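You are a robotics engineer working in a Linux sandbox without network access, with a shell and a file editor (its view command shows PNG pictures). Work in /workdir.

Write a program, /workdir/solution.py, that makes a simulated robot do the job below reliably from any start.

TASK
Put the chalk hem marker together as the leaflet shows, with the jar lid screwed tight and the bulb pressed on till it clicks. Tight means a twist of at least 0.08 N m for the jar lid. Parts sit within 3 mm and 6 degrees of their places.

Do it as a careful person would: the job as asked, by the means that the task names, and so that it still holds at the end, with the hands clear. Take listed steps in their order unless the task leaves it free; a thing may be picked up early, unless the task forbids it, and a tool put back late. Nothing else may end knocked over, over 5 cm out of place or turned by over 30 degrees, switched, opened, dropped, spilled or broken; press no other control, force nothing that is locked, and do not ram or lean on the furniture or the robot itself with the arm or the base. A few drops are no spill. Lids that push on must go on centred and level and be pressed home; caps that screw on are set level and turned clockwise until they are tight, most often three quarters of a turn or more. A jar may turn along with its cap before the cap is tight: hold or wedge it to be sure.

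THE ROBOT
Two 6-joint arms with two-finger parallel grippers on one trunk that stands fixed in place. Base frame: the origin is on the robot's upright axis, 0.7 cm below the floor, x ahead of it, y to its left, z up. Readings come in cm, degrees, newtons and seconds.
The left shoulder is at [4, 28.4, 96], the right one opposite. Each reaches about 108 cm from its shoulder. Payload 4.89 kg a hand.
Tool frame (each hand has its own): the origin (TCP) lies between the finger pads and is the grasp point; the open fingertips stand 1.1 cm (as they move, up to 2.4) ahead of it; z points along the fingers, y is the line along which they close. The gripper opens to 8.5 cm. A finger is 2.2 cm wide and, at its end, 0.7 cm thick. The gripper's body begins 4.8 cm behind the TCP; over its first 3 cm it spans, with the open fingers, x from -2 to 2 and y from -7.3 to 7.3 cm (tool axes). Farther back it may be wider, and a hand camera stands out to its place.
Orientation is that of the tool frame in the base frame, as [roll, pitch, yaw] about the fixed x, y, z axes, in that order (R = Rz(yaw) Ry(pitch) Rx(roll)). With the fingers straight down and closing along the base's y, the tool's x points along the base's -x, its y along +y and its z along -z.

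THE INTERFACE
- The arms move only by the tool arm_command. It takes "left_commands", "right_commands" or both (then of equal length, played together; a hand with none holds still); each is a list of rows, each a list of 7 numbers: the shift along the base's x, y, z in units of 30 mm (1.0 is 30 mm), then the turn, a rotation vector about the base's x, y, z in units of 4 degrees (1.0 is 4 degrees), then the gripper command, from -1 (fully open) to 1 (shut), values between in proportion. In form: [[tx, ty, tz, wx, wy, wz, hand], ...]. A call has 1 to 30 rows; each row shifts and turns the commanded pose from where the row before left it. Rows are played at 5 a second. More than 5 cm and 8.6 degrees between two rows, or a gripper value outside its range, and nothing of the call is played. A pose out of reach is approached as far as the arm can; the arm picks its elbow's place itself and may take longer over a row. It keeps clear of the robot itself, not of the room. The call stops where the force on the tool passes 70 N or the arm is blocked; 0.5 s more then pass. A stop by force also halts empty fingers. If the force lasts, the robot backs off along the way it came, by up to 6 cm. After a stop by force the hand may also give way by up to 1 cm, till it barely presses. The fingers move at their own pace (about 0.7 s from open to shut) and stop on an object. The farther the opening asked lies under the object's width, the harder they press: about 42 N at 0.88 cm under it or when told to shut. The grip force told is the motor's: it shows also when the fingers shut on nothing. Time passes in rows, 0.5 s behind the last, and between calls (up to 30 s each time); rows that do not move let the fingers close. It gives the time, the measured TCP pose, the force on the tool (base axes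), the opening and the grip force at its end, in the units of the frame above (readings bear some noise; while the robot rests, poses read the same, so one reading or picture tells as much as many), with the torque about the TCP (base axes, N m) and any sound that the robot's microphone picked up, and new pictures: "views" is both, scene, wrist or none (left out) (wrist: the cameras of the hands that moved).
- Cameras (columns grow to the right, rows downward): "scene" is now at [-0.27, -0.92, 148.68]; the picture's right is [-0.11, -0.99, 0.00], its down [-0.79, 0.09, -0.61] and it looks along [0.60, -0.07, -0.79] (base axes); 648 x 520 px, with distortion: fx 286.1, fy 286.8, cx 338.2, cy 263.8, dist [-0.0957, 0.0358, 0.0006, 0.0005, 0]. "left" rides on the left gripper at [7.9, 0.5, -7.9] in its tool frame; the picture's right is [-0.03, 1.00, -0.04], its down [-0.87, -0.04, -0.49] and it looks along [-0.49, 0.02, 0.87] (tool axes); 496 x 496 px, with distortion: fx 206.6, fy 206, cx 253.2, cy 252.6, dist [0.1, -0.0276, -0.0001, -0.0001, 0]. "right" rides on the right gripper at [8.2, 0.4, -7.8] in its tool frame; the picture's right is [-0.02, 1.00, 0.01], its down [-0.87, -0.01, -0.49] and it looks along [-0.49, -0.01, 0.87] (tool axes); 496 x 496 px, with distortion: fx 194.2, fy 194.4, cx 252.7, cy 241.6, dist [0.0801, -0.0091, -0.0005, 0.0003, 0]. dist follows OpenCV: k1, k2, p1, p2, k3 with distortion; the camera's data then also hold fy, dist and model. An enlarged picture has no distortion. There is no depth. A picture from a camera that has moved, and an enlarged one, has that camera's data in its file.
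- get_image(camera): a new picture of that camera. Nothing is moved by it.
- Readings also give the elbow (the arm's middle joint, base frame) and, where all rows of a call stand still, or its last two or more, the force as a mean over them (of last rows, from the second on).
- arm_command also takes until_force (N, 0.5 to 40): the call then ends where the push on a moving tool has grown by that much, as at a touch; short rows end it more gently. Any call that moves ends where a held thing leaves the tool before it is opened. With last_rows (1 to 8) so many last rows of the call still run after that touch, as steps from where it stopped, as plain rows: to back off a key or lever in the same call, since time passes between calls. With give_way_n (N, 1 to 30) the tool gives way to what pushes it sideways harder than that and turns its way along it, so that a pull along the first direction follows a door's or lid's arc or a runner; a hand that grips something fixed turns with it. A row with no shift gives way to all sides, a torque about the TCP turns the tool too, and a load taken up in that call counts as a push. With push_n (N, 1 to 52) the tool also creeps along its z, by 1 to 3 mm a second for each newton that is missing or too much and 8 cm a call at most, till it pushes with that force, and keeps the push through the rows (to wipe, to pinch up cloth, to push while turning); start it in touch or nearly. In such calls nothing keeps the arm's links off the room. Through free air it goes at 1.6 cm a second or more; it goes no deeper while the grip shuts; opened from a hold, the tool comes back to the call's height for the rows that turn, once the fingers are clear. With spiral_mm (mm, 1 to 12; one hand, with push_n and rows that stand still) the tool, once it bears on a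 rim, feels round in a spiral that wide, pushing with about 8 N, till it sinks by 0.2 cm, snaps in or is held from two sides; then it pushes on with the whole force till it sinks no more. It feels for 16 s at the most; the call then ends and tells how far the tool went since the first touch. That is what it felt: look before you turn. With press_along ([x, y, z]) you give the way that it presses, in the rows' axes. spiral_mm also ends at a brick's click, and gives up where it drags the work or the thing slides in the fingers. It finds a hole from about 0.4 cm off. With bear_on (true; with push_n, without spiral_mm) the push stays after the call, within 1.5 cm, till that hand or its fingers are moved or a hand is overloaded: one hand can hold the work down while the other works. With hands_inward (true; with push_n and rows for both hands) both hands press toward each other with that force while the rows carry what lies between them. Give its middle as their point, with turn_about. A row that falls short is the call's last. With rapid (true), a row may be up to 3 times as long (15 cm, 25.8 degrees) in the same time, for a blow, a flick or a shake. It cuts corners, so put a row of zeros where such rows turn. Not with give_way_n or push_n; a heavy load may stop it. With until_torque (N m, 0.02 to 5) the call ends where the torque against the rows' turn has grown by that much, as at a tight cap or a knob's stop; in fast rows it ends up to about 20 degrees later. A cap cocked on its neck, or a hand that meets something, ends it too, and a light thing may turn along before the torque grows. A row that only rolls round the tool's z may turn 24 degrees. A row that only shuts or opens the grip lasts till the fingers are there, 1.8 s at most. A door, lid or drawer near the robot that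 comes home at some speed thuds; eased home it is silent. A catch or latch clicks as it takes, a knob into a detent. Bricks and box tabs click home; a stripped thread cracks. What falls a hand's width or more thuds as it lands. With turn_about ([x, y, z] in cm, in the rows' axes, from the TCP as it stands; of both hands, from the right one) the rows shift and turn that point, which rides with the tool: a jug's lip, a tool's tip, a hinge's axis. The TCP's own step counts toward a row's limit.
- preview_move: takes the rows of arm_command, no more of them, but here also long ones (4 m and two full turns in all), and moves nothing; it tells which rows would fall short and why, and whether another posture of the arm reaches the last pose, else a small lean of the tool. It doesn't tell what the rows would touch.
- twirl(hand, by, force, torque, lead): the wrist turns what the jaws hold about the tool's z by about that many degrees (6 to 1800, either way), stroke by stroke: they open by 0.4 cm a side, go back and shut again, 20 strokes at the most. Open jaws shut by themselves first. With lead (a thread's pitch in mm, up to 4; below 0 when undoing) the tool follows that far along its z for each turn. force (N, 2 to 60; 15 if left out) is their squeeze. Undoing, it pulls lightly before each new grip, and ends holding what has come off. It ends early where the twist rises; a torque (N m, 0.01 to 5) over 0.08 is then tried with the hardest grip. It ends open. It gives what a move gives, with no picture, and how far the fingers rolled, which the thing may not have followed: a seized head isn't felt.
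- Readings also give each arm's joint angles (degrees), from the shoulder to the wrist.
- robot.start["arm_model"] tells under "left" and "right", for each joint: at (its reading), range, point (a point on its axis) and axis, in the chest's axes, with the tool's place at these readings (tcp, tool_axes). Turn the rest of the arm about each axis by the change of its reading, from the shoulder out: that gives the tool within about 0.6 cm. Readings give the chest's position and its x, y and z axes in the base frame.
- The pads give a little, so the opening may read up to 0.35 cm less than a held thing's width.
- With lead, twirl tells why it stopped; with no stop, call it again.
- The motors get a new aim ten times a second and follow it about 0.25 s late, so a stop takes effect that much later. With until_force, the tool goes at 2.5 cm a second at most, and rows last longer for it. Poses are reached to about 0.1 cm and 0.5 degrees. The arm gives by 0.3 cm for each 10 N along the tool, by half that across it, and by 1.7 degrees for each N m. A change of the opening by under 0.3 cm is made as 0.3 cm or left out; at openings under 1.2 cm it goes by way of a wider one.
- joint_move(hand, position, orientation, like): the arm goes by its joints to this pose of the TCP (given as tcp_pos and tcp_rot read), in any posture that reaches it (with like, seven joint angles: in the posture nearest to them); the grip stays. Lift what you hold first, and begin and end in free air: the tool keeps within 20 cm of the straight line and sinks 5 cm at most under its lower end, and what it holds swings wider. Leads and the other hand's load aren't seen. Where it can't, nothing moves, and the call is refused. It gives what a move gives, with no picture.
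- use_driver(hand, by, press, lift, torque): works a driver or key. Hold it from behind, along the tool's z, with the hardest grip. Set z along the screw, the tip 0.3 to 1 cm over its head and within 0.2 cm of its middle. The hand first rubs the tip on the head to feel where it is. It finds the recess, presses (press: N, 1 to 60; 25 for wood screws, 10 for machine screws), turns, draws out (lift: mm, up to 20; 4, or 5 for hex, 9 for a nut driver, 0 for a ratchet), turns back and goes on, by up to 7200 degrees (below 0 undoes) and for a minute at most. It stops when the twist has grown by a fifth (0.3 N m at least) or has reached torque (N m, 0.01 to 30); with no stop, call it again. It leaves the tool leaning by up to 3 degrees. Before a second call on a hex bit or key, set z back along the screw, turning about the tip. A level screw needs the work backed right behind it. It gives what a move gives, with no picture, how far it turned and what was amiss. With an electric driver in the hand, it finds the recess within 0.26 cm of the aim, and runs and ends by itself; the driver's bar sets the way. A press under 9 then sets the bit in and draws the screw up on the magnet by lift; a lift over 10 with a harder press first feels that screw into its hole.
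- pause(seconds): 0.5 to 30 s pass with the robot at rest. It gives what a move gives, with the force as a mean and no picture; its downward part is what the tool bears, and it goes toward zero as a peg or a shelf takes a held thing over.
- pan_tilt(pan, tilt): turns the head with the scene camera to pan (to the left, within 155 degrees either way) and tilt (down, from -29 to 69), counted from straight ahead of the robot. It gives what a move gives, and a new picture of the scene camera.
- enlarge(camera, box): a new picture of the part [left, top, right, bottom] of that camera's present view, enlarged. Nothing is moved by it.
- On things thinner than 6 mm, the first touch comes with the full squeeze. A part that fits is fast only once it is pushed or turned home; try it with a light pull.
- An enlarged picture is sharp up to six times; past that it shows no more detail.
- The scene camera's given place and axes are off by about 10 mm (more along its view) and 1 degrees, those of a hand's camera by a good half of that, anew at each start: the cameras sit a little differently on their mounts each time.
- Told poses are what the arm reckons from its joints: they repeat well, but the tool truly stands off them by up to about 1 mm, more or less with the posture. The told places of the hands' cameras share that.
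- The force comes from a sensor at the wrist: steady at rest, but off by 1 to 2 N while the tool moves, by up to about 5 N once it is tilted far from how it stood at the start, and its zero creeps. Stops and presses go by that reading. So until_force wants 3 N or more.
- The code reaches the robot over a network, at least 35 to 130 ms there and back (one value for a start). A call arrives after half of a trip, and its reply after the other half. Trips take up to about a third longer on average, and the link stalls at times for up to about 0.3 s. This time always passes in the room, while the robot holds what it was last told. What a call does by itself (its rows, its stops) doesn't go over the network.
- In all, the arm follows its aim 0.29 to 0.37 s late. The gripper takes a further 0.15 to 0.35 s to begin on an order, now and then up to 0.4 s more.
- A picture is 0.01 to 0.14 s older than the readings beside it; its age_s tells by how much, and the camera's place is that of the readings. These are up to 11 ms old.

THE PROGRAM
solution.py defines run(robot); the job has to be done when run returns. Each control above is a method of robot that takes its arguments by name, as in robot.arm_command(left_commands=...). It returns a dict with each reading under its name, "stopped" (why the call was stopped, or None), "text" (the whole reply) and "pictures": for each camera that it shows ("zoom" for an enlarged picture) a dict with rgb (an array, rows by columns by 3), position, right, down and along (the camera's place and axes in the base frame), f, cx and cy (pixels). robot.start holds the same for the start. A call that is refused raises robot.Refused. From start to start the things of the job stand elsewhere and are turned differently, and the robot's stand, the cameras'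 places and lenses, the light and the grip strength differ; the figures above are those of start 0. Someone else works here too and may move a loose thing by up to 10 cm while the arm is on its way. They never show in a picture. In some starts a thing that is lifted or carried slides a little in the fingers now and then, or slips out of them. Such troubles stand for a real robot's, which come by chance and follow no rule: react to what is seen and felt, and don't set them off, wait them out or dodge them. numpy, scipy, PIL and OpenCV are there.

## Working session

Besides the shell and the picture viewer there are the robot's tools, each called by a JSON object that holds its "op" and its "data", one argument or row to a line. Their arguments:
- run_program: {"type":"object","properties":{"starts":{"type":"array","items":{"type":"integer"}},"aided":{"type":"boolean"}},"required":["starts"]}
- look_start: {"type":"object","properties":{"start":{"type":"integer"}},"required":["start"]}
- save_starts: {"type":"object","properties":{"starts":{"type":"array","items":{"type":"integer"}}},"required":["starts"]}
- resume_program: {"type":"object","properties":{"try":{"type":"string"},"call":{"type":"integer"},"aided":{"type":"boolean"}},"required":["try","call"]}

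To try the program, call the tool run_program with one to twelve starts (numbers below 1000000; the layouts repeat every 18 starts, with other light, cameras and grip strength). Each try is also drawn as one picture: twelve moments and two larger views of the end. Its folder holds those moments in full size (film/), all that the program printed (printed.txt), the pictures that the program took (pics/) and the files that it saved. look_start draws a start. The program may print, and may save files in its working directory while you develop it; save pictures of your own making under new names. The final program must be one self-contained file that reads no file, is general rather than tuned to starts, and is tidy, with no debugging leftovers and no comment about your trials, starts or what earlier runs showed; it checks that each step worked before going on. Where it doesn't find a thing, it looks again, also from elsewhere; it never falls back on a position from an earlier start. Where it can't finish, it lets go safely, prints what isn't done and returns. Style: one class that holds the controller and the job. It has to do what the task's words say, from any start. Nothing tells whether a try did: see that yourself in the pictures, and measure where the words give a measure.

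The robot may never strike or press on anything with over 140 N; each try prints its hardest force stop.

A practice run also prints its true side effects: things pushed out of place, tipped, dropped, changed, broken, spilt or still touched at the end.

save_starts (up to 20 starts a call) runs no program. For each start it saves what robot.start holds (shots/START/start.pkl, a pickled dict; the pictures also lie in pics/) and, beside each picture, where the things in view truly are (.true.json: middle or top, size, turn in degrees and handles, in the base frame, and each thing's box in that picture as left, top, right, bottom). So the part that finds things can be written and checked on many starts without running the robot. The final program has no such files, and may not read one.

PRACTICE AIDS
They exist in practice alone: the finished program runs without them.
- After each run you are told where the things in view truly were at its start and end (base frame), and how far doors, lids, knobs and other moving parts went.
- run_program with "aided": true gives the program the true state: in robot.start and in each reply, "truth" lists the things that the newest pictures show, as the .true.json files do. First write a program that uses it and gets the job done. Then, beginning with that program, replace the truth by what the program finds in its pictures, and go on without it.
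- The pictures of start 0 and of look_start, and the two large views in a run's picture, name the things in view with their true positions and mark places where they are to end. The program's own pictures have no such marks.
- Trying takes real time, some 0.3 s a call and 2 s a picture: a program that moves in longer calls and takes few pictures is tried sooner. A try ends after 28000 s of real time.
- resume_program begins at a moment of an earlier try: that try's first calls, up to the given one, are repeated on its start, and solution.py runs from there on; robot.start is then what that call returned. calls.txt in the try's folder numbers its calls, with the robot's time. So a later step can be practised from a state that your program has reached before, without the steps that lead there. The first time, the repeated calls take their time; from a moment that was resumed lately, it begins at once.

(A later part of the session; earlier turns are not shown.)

```bash
cd /workdir && wc -l src/*.py && cat src/c_job.py | sed -n 1,420p
```

```text
  261 src/a_geometry.py
  537 src/b_vision.py
  817 src/c_job.py
   71 src/d_debug.py
 1686 total
from b_vision import *
#>>>


# ---------------------------------------------------------------- the job

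USUAL_TABLE = 74.
APPROACH = 5.5
GIVE = .04
ANYWHERE = [1, 1, 1, 4, 4, 10, 0]
AS_GRIPPED = [.15, .05, .15, .4, .5, .4, 0]
SLID = [.3, .1, .3, .6, 4, .6, 0]
IN_STACK = [.4, .4, .04, .2, .2, 4, 0]
ON_AXIS = [.4, .4, .4, .3, .3, 4, 0]
SEATED = [.15, .15, .4, .3, .3, .4, 0]
TIGHT = .135
MOST_TROUBLES = 12


class HemMarkerJob:
    """The controller and the job. A step that goes wrong raises RuntimeError and is tried again."""

    def __init__(self, robot):
        self.robot = robot
        self.readings = dict(robot.start)
        self.pictures = dict(robot.start['pictures'])
        self.mounts = {hand: inv(self.tool(hand)) @ camera_pose(self.pictures[hand]) for hand in SIDE}
        self.lenses = {camera: Record(error=np.zeros(6), sureness=np.diag([1, 1, .3, 4, 4, 4]), checks=0)
                       for camera in self.pictures}
        self.opening = dict.fromkeys(SIDE, WIDEST)
        self.things = {}
        self.decoys = []
        self.shifted = set()
        self.source = None
        self.size = 1.
        self.table = USUAL_TABLE
        self.bench = None
        self.room = None
        self.done = 0
        self.clicked = False

    # ------------------------------------------------------------ readings

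    def call(self, control, **arguments):
        try:
            reply = getattr(self.robot, control)(**arguments)
        except self.robot.Refused as refusal:
            raise RuntimeError(f'{control} was refused: {refusal}') from refusal
        self.readings.update(reply)
        sounds = ' '.join(line for line in reply['text'].splitlines() if line.startswith('heard'))
        self.clicked |= 'snap' in sounds or 'click' in sounds
        return reply

    def tool(self, hand):
        turned = Rotation.from_euler('xyz', self.readings[f'{hand}_tcp_rot'], degrees=True)
        return pose(self.readings[f'{hand}_tcp_pos'], turned.as_matrix())

    def width(self, hand):
        return self.readings[f'{hand}_width']

    def load(self, hand):
        return next((thing for thing in self.things.values() if thing.hand == hand), None)

    def obstacles(self, but=None):
        return [thing for thing in self.things.values()
                if not thing.hand and thing.model is not but and thing.model is not REST]

    def screens(self):
        """The things that may hide others from a camera."""
        return [thing for thing in self.things.values() if thing.model is not LEAFLET and thing.model is not REST]

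    def marker(self):
        """The foot and the parts that are on it by now."""
        return [self.things[shape.name] for shape in [FOOT] + [step.part for step in STEPS[:self.done]]]

    def note(self, thing):
        self.things[thing.model.name] = thing
        return thing

    # ------------------------------------------------------------ moving

    def play(self, hand, path, **options):
        """Leads the tool through the poses. Returns whether it was stopped on the way."""
        poses = [self.tool(hand), *path]
        squeeze = 1 - 2 * self.opening[hand] / WIDEST
        rows = [np.r_[(B - A)[:3, 3] / 3, turn_vector(B[:3, :3] @ A[:3, :3].T) / 4, squeeze].tolist()
                for A, B in zip(poses, poses[1:])]
        for first in range(0, len(rows), 30):
            reply = self.call('arm_command', **{f'{hand}_commands': rows[first:first + 30]}, **options)
            load = self.load(hand)
            if load and ('left the tool' in (reply['stopped'] or '') or self.width(hand) < .5):
                self.note(altered(load, T=self.tool(hand) @ load.T, hand=None))
                raise RuntimeError(f'the {load.model.name} slipped out of the fingers')
            if reply['stopped']:
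                return True
        return False

    def wait(self, hand, rows, **options):
        return self.play(hand, [self.tool(hand)] * rows, **options)

    def jaws(self, hand, opening):
        self.opening[hand] = min(opening, WIDEST)
        self.wait(hand, 3)

    def follow(self, hand, path):
        stopped = self.play(hand, path + path[-1:])
        if not stopped and norm((self.tool(hand) - path[-1])[:3, 3]) > .4:
            stopped = self.play(hand, straight(self.tool(hand), path[-1], .5))
        if stopped or norm((self.tool(hand) - path[-1])[:3, 3]) > 1:
            raise RuntimeError(f'the {hand} arm did not get where it was sent')

    def glide(self, hand, goal, step=1.):
        self.follow(hand, straight(self.tool(hand), goal, step))

    def feel(self, hand, goal, step, force=6):
        """Goes toward the goal till something is touched. Returns whether something was."""
        return self.play(hand, straight(self.tool(hand), goal, step), until_force=force)

    def clearance(self, hand, T, opening, things):
        """The balls of the arm and its load at this pose, and how far they stay from the things and the robot."""
        load, own = self.load(hand), robot_balls(hand)
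        carried = np.vstack([part_balls(load), hand_balls(opening)]) if load else hand_balls(opening)
        balls = np.vstack([moved_balls(T, carried), arm_balls(hand, arm_joints(hand, T))])
        bulk = balls[balls[:, 3] > 2]
        apart = norm(bulk[:, None, :3] - own[:, :3], axis=2) - bulk[:, 3:] - own[:, 3]
        return balls, min(gap(balls, things), apart.min())

    def path_margin(self, hand, path):
        """By how much a path is clearer than it need be; near its ends it may be as tight as they are."""
        things, gaps = self.obstacles() + self.leaflet_row(), []
        for T in path:
            balls, least = self.clearance(hand, T, round(self.width(hand), 1), things)
            gaps.append(min(least, (balls[:, 2] - balls[:, 3]).min() - self.table - 2))
        run = np.cumsum([0] + [norm(carry(A, 8 * X) - carry(B, 8 * X)) for A, B in zip(path, path[1:])])
        needed = np.minimum(gaps[0] + .15 * run, gaps[-1] + .15 * (run[-1] - run)) - .4
        return (gaps - needed.clip(max=3)).min()

    def travel(self, hand, goal):
        """Takes the tool to the goal on the lowest way that is clear of everything."""
        start, paths = self.tool(hand), [(-np.inf, None)]
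        for stations in ways(hand, start, goal, self.load(hand)):
            if path := route(hand, stations):
                paths.append((self.path_margin(hand, [start] + path), path))
                if paths[-1][0] >= 0:
                    break
        margin, path = max(paths, key=lambda way: way[0])
        if margin < -1.5:
            raise RuntimeError(f'the {hand} arm has no clear way')
        self.follow(hand, path)

    def park(self, hands=SIDE):
        for hand in hands:
            parked = arm_posture(hand, PARKED)[0]
            if norm((self.tool(hand) - parked)[:3, 3]) > 2:
                self.travel(hand, parked)

    def bring(self, hand, goal):
        """Travels with an empty hand, the other out of its way, and has its camera ready there."""
        self.park(set(SIDE) - {hand})
        self.travel(hand, goal)
        self.calibrate(hand)

    # ------------------------------------------------------------ choosing poses

    def leaflet_row(self):
        """Where the neighbours' leaflets may stand: in line with this job's."""
        return [altered(thing, model=LEAFLET_ROW) for thing in self.things.values() if thing.model is LEAFLET]

    def strain(self, hand, T, opening, things):
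        """What speaks against this pose; infinite if the arm cannot take it."""
        joints = arm_joints(hand, T)
        if joints is None or leeway(joints) < 5:
            return np.inf
        balls, least = self.clearance(hand, T, opening, things)
        heights = balls[:, 2] - balls[:, 3] - self.table
        if least < -.1 or (heights < .12 + .3 * balls[:, 3]).any():
            return np.inf
        cost = 1 / (least + .25) + max(0, 3 - leeway(joints) / 7) + (5 - gap(balls, self.leaflet_row())) / 2
        if self.room is not None and heights.min() < 3:
            low, rests = balls[heights < 3], [thing for thing in self.things.values() if thing.model is REST]
            cost += np.clip(1 + low[:, 3] - plan_values(self.room, low), 0, 1).mean() * 4
            cost += max(0, .8 - gap(low, rests)) * 4
        return cost

    def handling(self, hand, tools, width, things):
        """Of these poses, the best at which to grip or let go, with the opening to use there."""
        options = [Record(cost=np.inf)]
        for (index, T), (play, cost) in product(tools, ((.8, 0), (.35, 1))):
            cost += (angle(T[:3, 2], -Z) / 40) ** 2 + self.strain(hand, T, width + 2 * play, things)
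            if cost < min(option.cost for option in options):
                cost += self.strain(hand, T @ pose(-APPROACH * Z), width + 2 * play, things) / 2
                cost += np.abs(arm_joints(hand, T) - self.joints(hand)).max() / 150
                options.append(Record(cost=cost, T=T, index=index, opening=width + 2 * play))
        return min(options, key=lambda option: option.cost)

    def joints(self, hand):
        return np.delete(self.readings[f'{hand}_joint angles'], 2)

    def carries(self, thing, goals, lean):
        """The ways to take the thing and hold it at one of the goal poses, best first."""
        def usable(poses, grasp, most):
            tools = enumerate(T @ grasp.T for T in poses)
            return [(k, T) for k, T in tools if abs(T[2, 1]) < .4 and -T[2, 2] > np.cos(np.radians(most))]

        plans, others, starts = [], self.obstacles(thing.model), spun(thing.T, thing.model)
        for grasp in grasps(thing.model, thing.size):
            picks, places = usable(starts, grasp, 68), usable(goals, grasp, lean)
            for hand in SIDE if picks and places else ():
                pick = self.handling(hand, picks, grasp.width, others)
                place = self.handling(hand, places if pick.cost < np.inf else [], grasp.width, others)
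                if place.cost < np.inf:
                    cost = grasp.cost + pick.cost + place.cost - 1.5 * alike(self.tool(hand), pick.T, 16, 12)
                    plans.append(Record(hand=hand, grasp=grasp, pick=pick, place=place, cost=cost))
        return sorted(plans, key=lambda plan: plan.cost)

    def homes(self, step):
        """The poses in which the step's part sits right."""
        return spun(self.things[step.seat.name].T @ pose(step.place * self.size), step.part)

    def foresee(self, step):
        """A copy of the job with the marker built up as far as it will be at this step."""
        future = copy(self)
        future.things = dict(self.things)
        for earlier in STEPS[self.done:]:
            if earlier.part is step.part:
                return future
            future.things[earlier.part.name] = body(earlier.part, future.homes(earlier)[0], self.size)

    def awkward(self, step):
        """Whether the part, left where it is, will be hard to take straight to its seat when its turn comes."""
        future = self.foresee(step)
        plans = future.carries(self.things[step.part.name], future.homes(step), step.lean)
        return not any(plan.pick.cost + plan.grasp.cost < 6 for plan in plans)

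    def free_spots(self, thing, others):
        """Bare places on the job's part of the table, away from the others and in easy reach of both hands."""
        spots = np.mgrid[-45:46:2, -45:46:2, 0:1].reshape(3, -1).T + np.r_[self.bench.mean(0), self.table]
        outside = -np.array([cv2.pointPolygonTest(self.bench, tuple(spot[:2]), True) for spot in spots])
        spots = spots[outside < 4]
        apart = np.array([10 + gap(np.r_[spot + Z, 10][None], others) for spot in spots])
        room = np.minimum(plan_values(self.room, spots), apart)
        far = np.max([norm((spots - shoulder(hand))[:, :2], axis=1) for hand in SIDE], axis=0)
        merit = np.minimum(room, thing.model.radius + 6) + apart / 3 - (far - 78).clip(0) / 3
        chosen = []
        for k in np.argsort(-merit):
            if room[k] > thing.model.radius + 1 and all(norm(spots[k] - other) > 8 for other in chosen):
                chosen.append(spots[k])
        return chosen[:5]

    def choose(self, step):
        """How to take the part: straight to its seat if its turn has come, else to a better place on the table."""
        thing, future = self.things[step.part.name], self.foresee(step)
        homes = future.homes(step)
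        if step.part is STEPS[self.done].part:
            if direct := self.carries(thing, [thing.T] if self.engaged(step) else homes, step.lean):
                return altered(direct[0], direct=True)
        for up, _ in thing.model.lies:
            relays = []
            for spot in self.free_spots(thing, future.obstacles(step.part) + self.obstacles(step.part)):
                goals = [resting(thing.model, self.size, self.table, up, yaw, spot) for yaw in range(0, 360, 45)]
                for plan in self.carries(thing, [goal.T for goal in goals], 65)[:2]:
                    relays.append(altered(plan, direct=False))
                    if future.carries(goals[plan.place.index], homes, step.lean):
                        return relays[-1]
            if relays:
                return relays[0]
        raise RuntimeError(f'no hand can take the {step.part.name} where it lies')

    def lookouts(self, point, distance, count, hands=SIDE):
        """A hand, and poses from which its camera sees the point from different sides."""
        options = []
        for hand, lean, yaw in product(hands, (0, 20, 40), range(0, 360, 45)):
            R = turn(np.cross(point - shoulder(hand), Z), lean) @ turn(Z, yaw) @ DOWN
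            T = pose(point - R @ (2, 0, distance), R)
            cost = self.strain(hand, T, WIDEST, self.obstacles())
            if cost < np.inf:
                cost += np.abs(arm_joints(hand, T) - self.joints(hand)).max() / 150
                options.append(Record(cost=cost, hand=hand, T=T, eye=(T @ self.mounts[hand])[:3, 3]))
        chosen = []
        for option in sorted(options, key=lambda option: option.cost):
            if all(option.hand == other.hand and norm(option.eye - other.eye) > 8 for other in chosen):
                chosen.append(option)
        return chosen[:count]

    def viewpoint(self, hand, T, thing, point, other):
        """A pose beside T from which the camera sees the thing round a point, and not as from the other pose."""
        ahead, across, opening = np.cross(T[:3, 1], -Z), T[:3, 1], round(self.width(hand), 1)
        carried = [body(make(opening), np.eye(4)) for make in (finger_pads, finger_links)]
        carried += [thing for thing in self.things.values() if thing.hand == hand]
        options = [(100, within_reach(hand, T))]
        for forth, side in ((0, 0), (-6, 0), (4, 0), (0, 5), (0, -5), (-4, 4), (-4, -4), (-2, 8), (-2, -8)):
            near = pose(forth * ahead + side * across) @ T
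            camera = near @ self.mounts[hand]
            sight = point - camera[:3, 3]
            screens = [altered(screen, T=near @ screen.T) for screen in carried]
            cost = self.strain(hand, near, opening, self.obstacles()) + max(0, angle(sight, camera[:3, 2]) - 28) / 3
            cost -= min(angle(sight, point - (other @ self.mounts[hand])[:3, 3]), 30) / 8
            options.append((cost - 5 * in_sight(thing, point, camera[:3, 3], screens), near))
        return min(options, key=lambda option: option[0])[1]

    # ------------------------------------------------------------ looking

    def look(self, camera, point, radius):
        """An enlarged view of what lies within radius of a point."""
        picture = self.pictures[camera]
        sight = point - picture['position']
        if camera == 'scene' and angle(sight, picture['along']) > 20:
            pan, tilt = np.degrees(np.arctan2(sight[1], sight[0])), min(angle(sight, Z) - 90, 68)
            picture = self.call('pan_tilt', pan=float(pan), tilt=float(tilt))['pictures'][camera]
            self.pictures[camera] = picture
        told = self.tool(camera) @ self.mounts[camera] if camera in SIDE else camera_pose(picture)
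        local = carry(inv(told), point) - self.lenses[camera].error[:3]
        optics = np.array([[picture['f'], 0, picture['cx']], [0, picture['f'], picture['cy']], [0, 0, 1]])
        spot = cv2.projectPoints(local[None], np.zeros(3), np.zeros(3), optics, np.array(picture['dist'], float))[0]
        extent = np.array(picture['rgb'].shape[1::-1])
        half = extent * np.clip(picture['f'] * radius / local[2] / extent[1], 1 / 12, 1 / 2)
        spot = spot.ravel().clip(half, extent - half)
        reply = self.call('enlarge', camera=camera, box=[int(round(v)) for v in (*(spot - half), *(spot + half))])
        return make_view(reply['pictures']['zoom'], self.lenses[camera], {hand: self.tool(hand) for hand in SIDE},
                         {hand: self.width(hand) for hand in SIDE})

    def calibrate(self, hand):
        """Learns how a hand's camera really sits, from pictures of its own finger pads."""
        lens, opening = self.lenses[hand], self.opening[hand]
        if lens.checks:
            return
        for width in (3.3, 5.5, 4.4, 2.4):
            self.jaws(hand, width)
            view = self.look(hand, self.tool(hand)[:3, 3], 7.5)
            pads = body(finger_pads(self.width(hand)), np.eye(4), hand=hand, loose=[.01, .03, .01, 0, 0, 0, .005])
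            to_camera, fits = frame_of(view, pads)[:3, :3], []
            guesses = [altered(pads, T=pose(depth * to_camera[2])) for depth in np.arange(-2.7, 2.8, .15)]
            for reach in (2.4, .6):
                guesses = search(altered(view, fingers=[]), guesses, reach)
            for guess in [pads] if lens.checks else guesses:
                trial = altered(lens, error=np.r_[-to_camera @ guess.T[:3, 3], 0, 0, 0] + lens.error)
                fitted = altered(pads)
                fits.append((fit([altered(view, lens=trial)], [fitted], reach=.2), fitted.match))
            learnt, match = max(fits, key=lambda result: result[1])
            if match > .8:
                (lens.error, lens.sureness), lens.checks = learnt, lens.checks + 1
            if lens.checks == 2:
                break
        self.jaws(hand, opening)
        if not lens.checks:
            raise RuntimeError(f'the {hand} camera does not see its fingers clearly')

    def doubted(self, thing):
        """The thing, with less merit for each time that a hand has missed it there, and if it is inside the marker."""
        doubts = sum(name == thing.model.name and norm(place - middle(thing)) < 3 for name, place in self.decoys)
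        if thing.model is not FOOT:
            others = [part for part in self.marker() if part.model is not thing.model]
            doubts += gap(np.r_[middle(thing), 0][None], others) < -.5
        return altered(thing, merit=thing.merit - .4 * doubts)

    def spot(self, camera, shape, areas):
        """Looks for a model in the areas, each a place and a radius. Returns the best find, or None."""
        best = None
        for place, radius in areas:
            view, level = self.look(camera, place, radius), place[2]
            taken = [thing for thing in self.obstacles(shape)
                     if thing.model is LEAFLET or (thing.model is SLIDER and level < self.table + 3)]
            hints = [search(view, all_yaws(shape, self.size, level, shape.lies[0], blob), shape.radius / 2 + 1)[0]
                     for blob in blobs(view, shape, level + 1.5, taken, int(60 / shape.radius))]
            for hint in sorted((hint for hint in hints if hint.score > .5), key=lambda hint: -hint.score)[:4]:
                at = middle(lowered(view, hint, level + 1.5))
                close = self.look(camera, at, shape.radius + 4)
                thing = self.doubted(identify(close, shape, self.size, level, at, self.screens()))
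                if thing.merit > (best.merit if best else shape.least):
                    hover = bottom(thing) - level
                    best = lowered(close, thing, middle(thing)[2] - hover + np.clip(hover, 0, 1.3) * (shape is POST))
                if thing.merit > shape.least + .4:
                    return best
        return best

    def areas(self):
        """Overlapping areas that cover the job's part of the table, the likeliest first."""
        picture = self.robot.start['pictures']['scene']
        centre = picture['position'] + np.array(picture['along']) * (
            (self.table - picture['position'][2]) / picture['along'][2])
        if FOOT.name in self.things:
            centre[:2] = middle(self.things[FOOT.name])[:2]
        return [(centre + shift, 34) for shift in (0 * X, 30 * Y, -30 * Y, 25 * X, -20 * X)]

    def locate(self, shape, places=()):
        """Finds a part: at the likely places, then all over the table, by the head's camera and then a hand's."""
        areas = self.areas()
        if thing := self.spot('scene', shape, [(place, 14) for place in places] + areas):
            return self.note(thing)
        for place in [*places, *((place + areas[0][0]) / 2 for place, _ in areas)]:
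            for lookout in self.lookouts(place, 26 if LEAFLET.name in self.things else 40, 1):
                self.bring(lookout.hand, lookout.T)
                self.jaws(lookout.hand, WIDEST)
                if thing := self.spot(lookout.hand, shape, [(place, 22)]):
                    return self.note(thing)
        raise RuntimeError(f'the {shape.name} is nowhere to be seen')

    def measure_foot(self):
        """Measures the foot from close by. That gives the table's height, the parts' size and the head's aim."""
        foot = self.locate(FOOT)
        overview = self.look('scene', middle(foot), 14)
        afar = altered(levelled(foot), loose=[1, 1, .1, 0, 0, 10, .04])
        fit([overview], [afar], reach=.6)
        self.note(find_leaflet(self.look('scene', middle(foot), 60), self.table, middle(foot)))
        foot, views = altered(afar, loose=[2, 2, 2, 0, 0, 10, .02]), []
        for lookout in self.lookouts(middle(foot), 13, 3):
            self.bring(lookout.hand, lookout.T)
            views.append(self.look(lookout.hand, middle(foot), 13))
            seen = max((track(views[-1], altered(guess, loose=foot.loose), Z, 6, 5, []) for guess in (afar, foot)),
                       key=lambda thing: thing.merit)
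            foot = best_fit(views, [foot] + [resized(views[-1], seen, size) for size in np.arange(.91, 1.1, .03)], [])
        if len(views) < 2 or foot.match < .68:
            raise RuntimeError('the foot could not be measured')
        views[0].lens.error, views[0].lens.sureness = fit(views, [foot], reach=.2)
        self.size, self.table = foot.size, foot.T[2, 3]
        self.note(foot)
        self.park()
        overview = self.look('scene', middle(foot), 16)
        seen = search(overview, [foot], 8)[0]
        overview.lens.error[:3] += (middle(foot) - middle(seen)) @ overview.told[:3, :3]
```

```bash
cd /workdir && cat src/a_geometry.py
```

```text
"""Puts a chalk hem marker together: post, slider, jar, lid and bulb, in that order.

Each part is a small solid model. It is found by colour and outline, and placed
exactly by fitting its edges to the pictures. Lengths are in cm, angles in degrees.
"""
from copy import copy
from functools import lru_cache
from itertools import product
from types import SimpleNamespace as Record

import cv2
import numpy as np
from numpy.linalg import inv, norm
from scipy.spatial import ConvexHull
from scipy.spatial.transform import Rotation

X, Y, Z = np.eye(3)


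# ---------------------------------------------------------------- poses

def unit(v):
    return np.asarray(v, float) / (norm(v, axis=-1, keepdims=True) + 1e-12)


def turn(axis, degrees):
    return cv2.Rodrigues(unit(axis) * np.radians(degrees))[0]


def turn_vector(R):
    return Rotation.from_matrix(R).as_rotvec(degrees=True)


def angle(a, b):
    return np.degrees(np.arccos(np.clip(unit(a) @ unit(b), -1, 1)))


def swing(a, b):
    """The smallest turn that takes direction a to direction b."""
    axis = np.cross(a, b)
    return turn(axis if norm(axis) > 1e-9 else np.cross(a, [1, 0, 1e-3]), angle(a, b))


def pose(p=(0, 0, 0), R=np.eye(3)):
    T = np.eye(4)
    T[:3, :3], T[:3, 3] = R, p
    return T


def carry(T, points):
    return np.asarray(points) @ T[:3, :3].T + T[:3, 3]


def about(point, R):
    """The motion that turns by R about a point."""
    return pose(point - R @ point, R)


def alike(A, B, distance, degrees):
    """Whether two poses lie within this distance and this turn of each other."""
    return norm((A - B)[:3, 3]) < distance and norm(turn_vector(A[:3, :3] @ B[:3, :3].T)) < degrees


# ---------------------------------------------------------------- the arms

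SIDE = {'left': 1, 'right': -1}
UPPER_ARM, FOREARM, WRIST, TOOL, ARM_OFFSET = 42.5, 39.2, 10.0, 24.2, 13.4
JOINT_RANGE = np.array([[-110, 75], [-70, 110], [4, 158], [-62, 268], [12, 168], [-174, 174]])
PARKED = np.array([0., -15, 70, 55, 90, 0])
DOWN = np.diag([-1., 1, -1])
WIDEST = 8.5


def shoulder(hand):
    return np.array([6, 42 * SIDE[hand], 96.])


def arm_posture(hand, joints):
    """The tool's pose, and the corners of the arm from the shoulder to the wrist."""
    side = SIDE[hand]
    q1, q2, q3, q4, q5, q6 = np.radians(joints)
    out = np.array([np.cos(q1), -side * np.sin(q1), 0])
    inward = side * np.array([out[1], -out[0], 0])
    elbow = shoulder(hand) + UPPER_ARM * (np.sin(q2) * out + np.cos(q2) * Z)
    wrist = elbow + FOREARM * (np.sin(q2 + q3) * out + np.cos(q2 + q3) * Z)
    pitch = q2 + q3 - q4
    link = np.cos(pitch) * out - np.sin(pitch) * Z
    z = np.cos(q5) * inward - np.sin(q5) * (np.cos(pitch) * Z + np.sin(pitch) * out)
    x = side * np.cross(z, link) * np.sin(q6) - link * np.cos(q6)
    aside = ARM_OFFSET * inward
    corners = [shoulder(hand) + aside, elbow + aside, elbow, wrist, wrist + aside,
               wrist + aside + WRIST * link]
    return pose(corners[-1] + TOOL * z, np.c_[x, np.cross(z, x), z]), np.array(corners)


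def arm_joints(hand, T):
    """The joint angles, elbow up, that give the tool this pose; None if out of reach."""
    side, z = SIDE[hand], T[:3, 2]
    centre = T[:3, 3] - TOOL * z - shoulder(hand)
    if norm(centre[:2]) < 2 * ARM_OFFSET:
        return None
    heading = np.arctan2(centre[1], centre[0]) + np.arcsin(side * ARM_OFFSET / norm(centre[:2]))
    out = np.array([np.cos(heading), np.sin(heading), 0])
    pitch = np.arctan2(-z @ out, -z[2])
    link = np.cos(pitch) * out - np.sin(pitch) * Z
    far, high = (centre - WRIST * link) @ out, (centre - WRIST * link)[2]
    bend = (far ** 2 + high ** 2 - UPPER_ARM ** 2 - FOREARM ** 2) / (2 * UPPER_ARM * FOREARM)
    if abs(bend) > 1:
        return None
    q3 = np.arccos(bend)
    q2 = np.arctan2(far, high) - np.arctan2(FOREARM * np.sin(q3), UPPER_ARM + FOREARM * bend)
    q5 = np.arccos(np.clip(side * (z[0] * out[1] - z[1] * out[0]), -1, 1))
    q6 = np.arctan2(-side * link @ T[:3, 1], -link @ T[:3, 0])
    joints = np.degrees([-side * heading, q2, q3, q2 + q3 - pitch, q5, q6])
    return joints if leeway(joints) > 0 else None


def leeway(joints):
    return min((joints - JOINT_RANGE[:, 0]).min(), (JOINT_RANGE[:, 1] - joints).min())


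def fingertip(width):
    """How far the fingertips stand ahead of the TCP at this opening."""
    return np.sqrt(32.66 - (width / 2 - .5) ** 2) - 3.25


# ---------------------------------------------------------------- solid models

def rect(wide, deep, z, x=0., y=0.):
    return [(x + i * wide / 2, y + j * deep / 2, z) for i in (-1, 1) for j in (-1, 1)]


def box(wide, deep, low, high, x=0., y=0.):
    return rect(wide, deep, low, x, y) + rect(wide, deep, high, x, y)


def ring(radius, z, x=0., y=0., n=28):
    return [(x + radius * np.cos(a), y + radius * np.sin(a), z) for a in np.arange(n) * 2 * np.pi / n]


def solid(points, paint=None):
    """A convex piece of a model. A piece without paint is a hollow in the others."""
    corners = np.array(points, float)
    hull = ConvexHull(corners)
    normals = hull.equations[:, :3]
    face, k = np.nonzero((hull.neighbors > np.arange(len(normals))[:, None])
                         & (np.einsum('fj,fkj->fk', normals, normals[hull.neighbors]) < .99999))
    sides = np.stack([normals[face], normals[hull.neighbors[face, k]]], 1)
    return Record(corners=corners[hull.vertices], planes=np.unique(hull.equations.round(5), axis=0),
                  starts=corners[hull.simplices[face, k - 1]], ends=corners[hull.simplices[face, k - 2]],
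                  sides=sides, sharp=(sides[:, 0] * sides[:, 1]).sum(1) < .6, paint=paint)


def model(name, pieces, **facts):
    corners = np.vstack([piece.corners for piece in pieces])
    middle = (corners.min(0) + corners.max(0)) / 2
    return Record(name=name, pieces=pieces, corners=corners, middle=middle,
                  radius=norm(corners - middle, axis=1).max(), **facts)


def squashed(shape, share):
    """The model with only this share of its width along y."""
    return model(shape.name, [solid(piece.corners * (1, share, 1), piece.paint) for piece in shape.pieces])


def mouth(rim, inside):
    """The chamfer round a hole for the post."""
    return solid(rect(2.14, 1.56, rim) + rect(1.75, 1.18, inside))


def foot_plate():
    half = [(-4.74, 2.71, 180), (-4.60, 3.53, 157), (-4.0, 4.41, 134), (-3.08, 4.93, 111),
            (-2.19, 4.98, 88), (7.99, 4.05, 85), (9.14, 3.75, 64), (10.21, 2.89, 43),
            (10.81, 1.79, 21), (10.95, .64, 0)]
    return [(np.array([x, y, z]) - inset * turn(Z, facing) @ X) * (1, side, 1)
            for x, y, facing in half for side in (-1, 1)
            for z, inset in ((0, .12), (.12, 0), (1.04, 0), (1.19, .15))]


def jar_body():
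    return [point for rise, radius in ((0, .01), (.04, .15), (.14, .25), (.29, .29))
            for z in (rise, 3.84 - rise) for x, y, _ in rect(2.63, 2.63, 0)
            for point in ring(radius, z, x, y, 12)]


def bulb_ball():
    return [point for a in np.linspace(.1, np.pi - .1, 14)
            for point in ring(2.02 * np.sin(a), 3.444 + 2.31 * np.cos(a), n=24)]


def grip(point, across, width, depth, cost=0.):
    """A way to hold a part: the fingertips pass the point by depth and close along across."""
    return Record(point=np.array(point, float), across=across, width=width, depth=depth, cost=cost)


# A part's origin is at its bottom, on the axis along which it goes into its seat.
# lies: the directions that can point up on the table, and the yaw after which that looks the same.
# spins: in how many turns about its axis it is the same. least: the merit at which it counts as seen.
FOOT = model('foot', [
    solid(foot_plate(), 'dark'), solid(box(3.09, 2.54, 1.19, 5.01), 'dark'),
    mouth(5.01, 4.815), solid(box(1.75, 1.18, 1.19, 4.815))],
    lies=[(Z, 360)], spins=1, least=1.3)
POST = model('post', [
    solid(box(1.525, .955, 0, 19.1) + box(1.725, 1.155, .18, 18.92), 'ruled'),
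    solid(box(2.47, 1.88, 12.25, 12.85), 'brass')],
    lies=[(Y, 360), (X, 360)], spins=2, least=1.3,
    grips=[grip((0, 0, 9), X, 1.725, .65), grip((0, 0, 9), X, 1.725, .1, 1), grip((0, 0, 9), Y, 1.155, .4),
           grip((0, 0, 9), X, 1.725, -.3, 2), grip((0, 0, 16), X, 1.725, .1, 3)])
SLIDER = model('slider', [
    solid(box(2.72, 2.14, 0, 2.69), 'red'), mouth(2.69, 2.495), mouth(0, .195),
    solid(box(1.75, 1.18, .195, 2.495)), solid(box(2.595, 1.13, .05, 1.69, 2.658), 'red'),
    solid(box(3.96, 3.96, 0, 2.11, 5.935), 'red'), solid(box(3.28, 3.28, .58, 1.92, 5.935)),
    solid(rect(3.67, 3.67, 2.11, 5.935) + rect(3.28, 3.28, 1.92, 5.935)),
    solid(box(0, 1., .2, 1.06, 7.915) + box(0, 2.5, .45, .69, 10.04), 'white')],
    lies=[(Z, 360), ((.08, 1, 0), 360), ((.08, -1, 0), 360), (X, 360), ((-.09, 0, -1), 360)], spins=1, least=1.3,
    grips=[grip((0, 0, 1.5), Y, 2.14, 1.), grip((5.935, 0, 1.3), Y, 3.96, .9, 5), grip((0, 0, 1.35), Y, 2.14, .3, 3),
           *(grip((5.935, y, z), X, 3.96, .2, 6) for y in (-1.5, 1.5) for z in (.4, 1.5))])
JAR = model('jar', [
    solid(jar_body(), 'blue'), solid(ring(1.22, 3.84) + ring(1.22, 4.45) + ring(1.116, 4.81), 'white')],
    lies=[(Z, 90), (X, 360), (-Z, 90)], spins=4, least=1.4,
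    grips=[grip((0, 0, 2.8), Y, 3.21, .8), grip((0, 0, 2.1), Y, 3.21, .6, 1)])
LID = model('lid', [
    solid(ring(1.65, 0) + ring(1.65, 1.21) + ring(1.61, 1.29), 'white'),
    solid(ring(.38, 1.29) + ring(.38, 2.18) + ring(.28, 2.39), 'white'), solid(ring(1.3, 0) + ring(1.3, .94))],
    lies=[(Z, 1), (X, 360), ((.64, 0, -.77), 360)], spins=24, least=1.3,
    grips=[grip((0, 0, .75), Y, 3.3, .5), grip((0, 0, .75), Y, 3.3, -.1, 2)])
BULB = model('bulb', [
    solid(bulb_ball(), 'red'), solid(ring(1.15, 0) + ring(1.15, 1.8), 'red')],
    lies=[((.97, 0, .247), 360), (Z, 1)], spins=24, least=1.6,
    grips=[grip((0, 0, 3.444), Y, 4.02, 1.35),
           *(grip((0, 0, 3.444), turn(X, slant) @ Y, 4.17, 1., 6) for slant in (-30, 30))])
REST = model('post rest', [
    solid(box(18, 6, 0, .4), 'wood'), solid(box(1, 6, .4, 1.6, -6.95), 'wood'),
    solid(box(1, 6, .4, 1.6, 8), 'wood')],
    lies=[(Z, 360), (-Z, 180)], spins=1, least=1.)

# The leaflet is a board that leans back; its y runs up the page and its prop fills the room behind.
LEAFLET = model('leaflet', [solid(box(44, 32, -12, 1.5, 0, 15), 'white')])
LEAFLET_ROW = model('row of leaflets', [solid(box(70, 31, -12, 1, 57, 14.5), 'white')])
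LEAFLET_SLOPE = 65
LEAFLET_INK = [(-16.5, 18), (-13.5, 17.8), (12, 6.5), (14.5, 8), (14.5, 4.8), (3, 2.8), (6, 2.5), (5.8, 10.5),
               (5, 22), (-15, 27.8), (-6, 27.8)]
LEAFLET_BLANK = [(-15, 22), (-15, 12), (-10, 19), (-1, 20), (-1, 6.5), (-10, 6.5), (9, 20), (8, 27.8),
                 (15, 27.8), (15, 1.2), (-19, 8), (19, 19)]


def joint(part, seat, place, entry, lean, stop=0., blind=False):
    """How a part goes on its seat.

    Its origin ends at place in the seat's frame. The two first meet at the height entry above
    that, and a light push takes it to the height stop. The hand may lean by up to lean.
    A blind seat cannot be measured by the hand's camera while the part is over it.
    """
    return Record(part=part, seat=seat, place=np.array(place), entry=entry, lean=lean, stop=stop, blind=blind)


STEPS = [joint(POST, FOOT, (0, 0, 1.19), entry=3.82, lean=70),
         joint(SLIDER, POST, (0, 0, 12.87), entry=6.23, lean=35, blind=True),
         joint(JAR, SLIDER, (5.935, 0, .58), entry=1.53, lean=20),
         joint(LID, JAR, (0, 0, 3.87), entry=.94, lean=20, stop=.49),
         joint(BULB, LID, (0, 0, 1.33), entry=1.06, lean=65, stop=.15, blind=True)]
```

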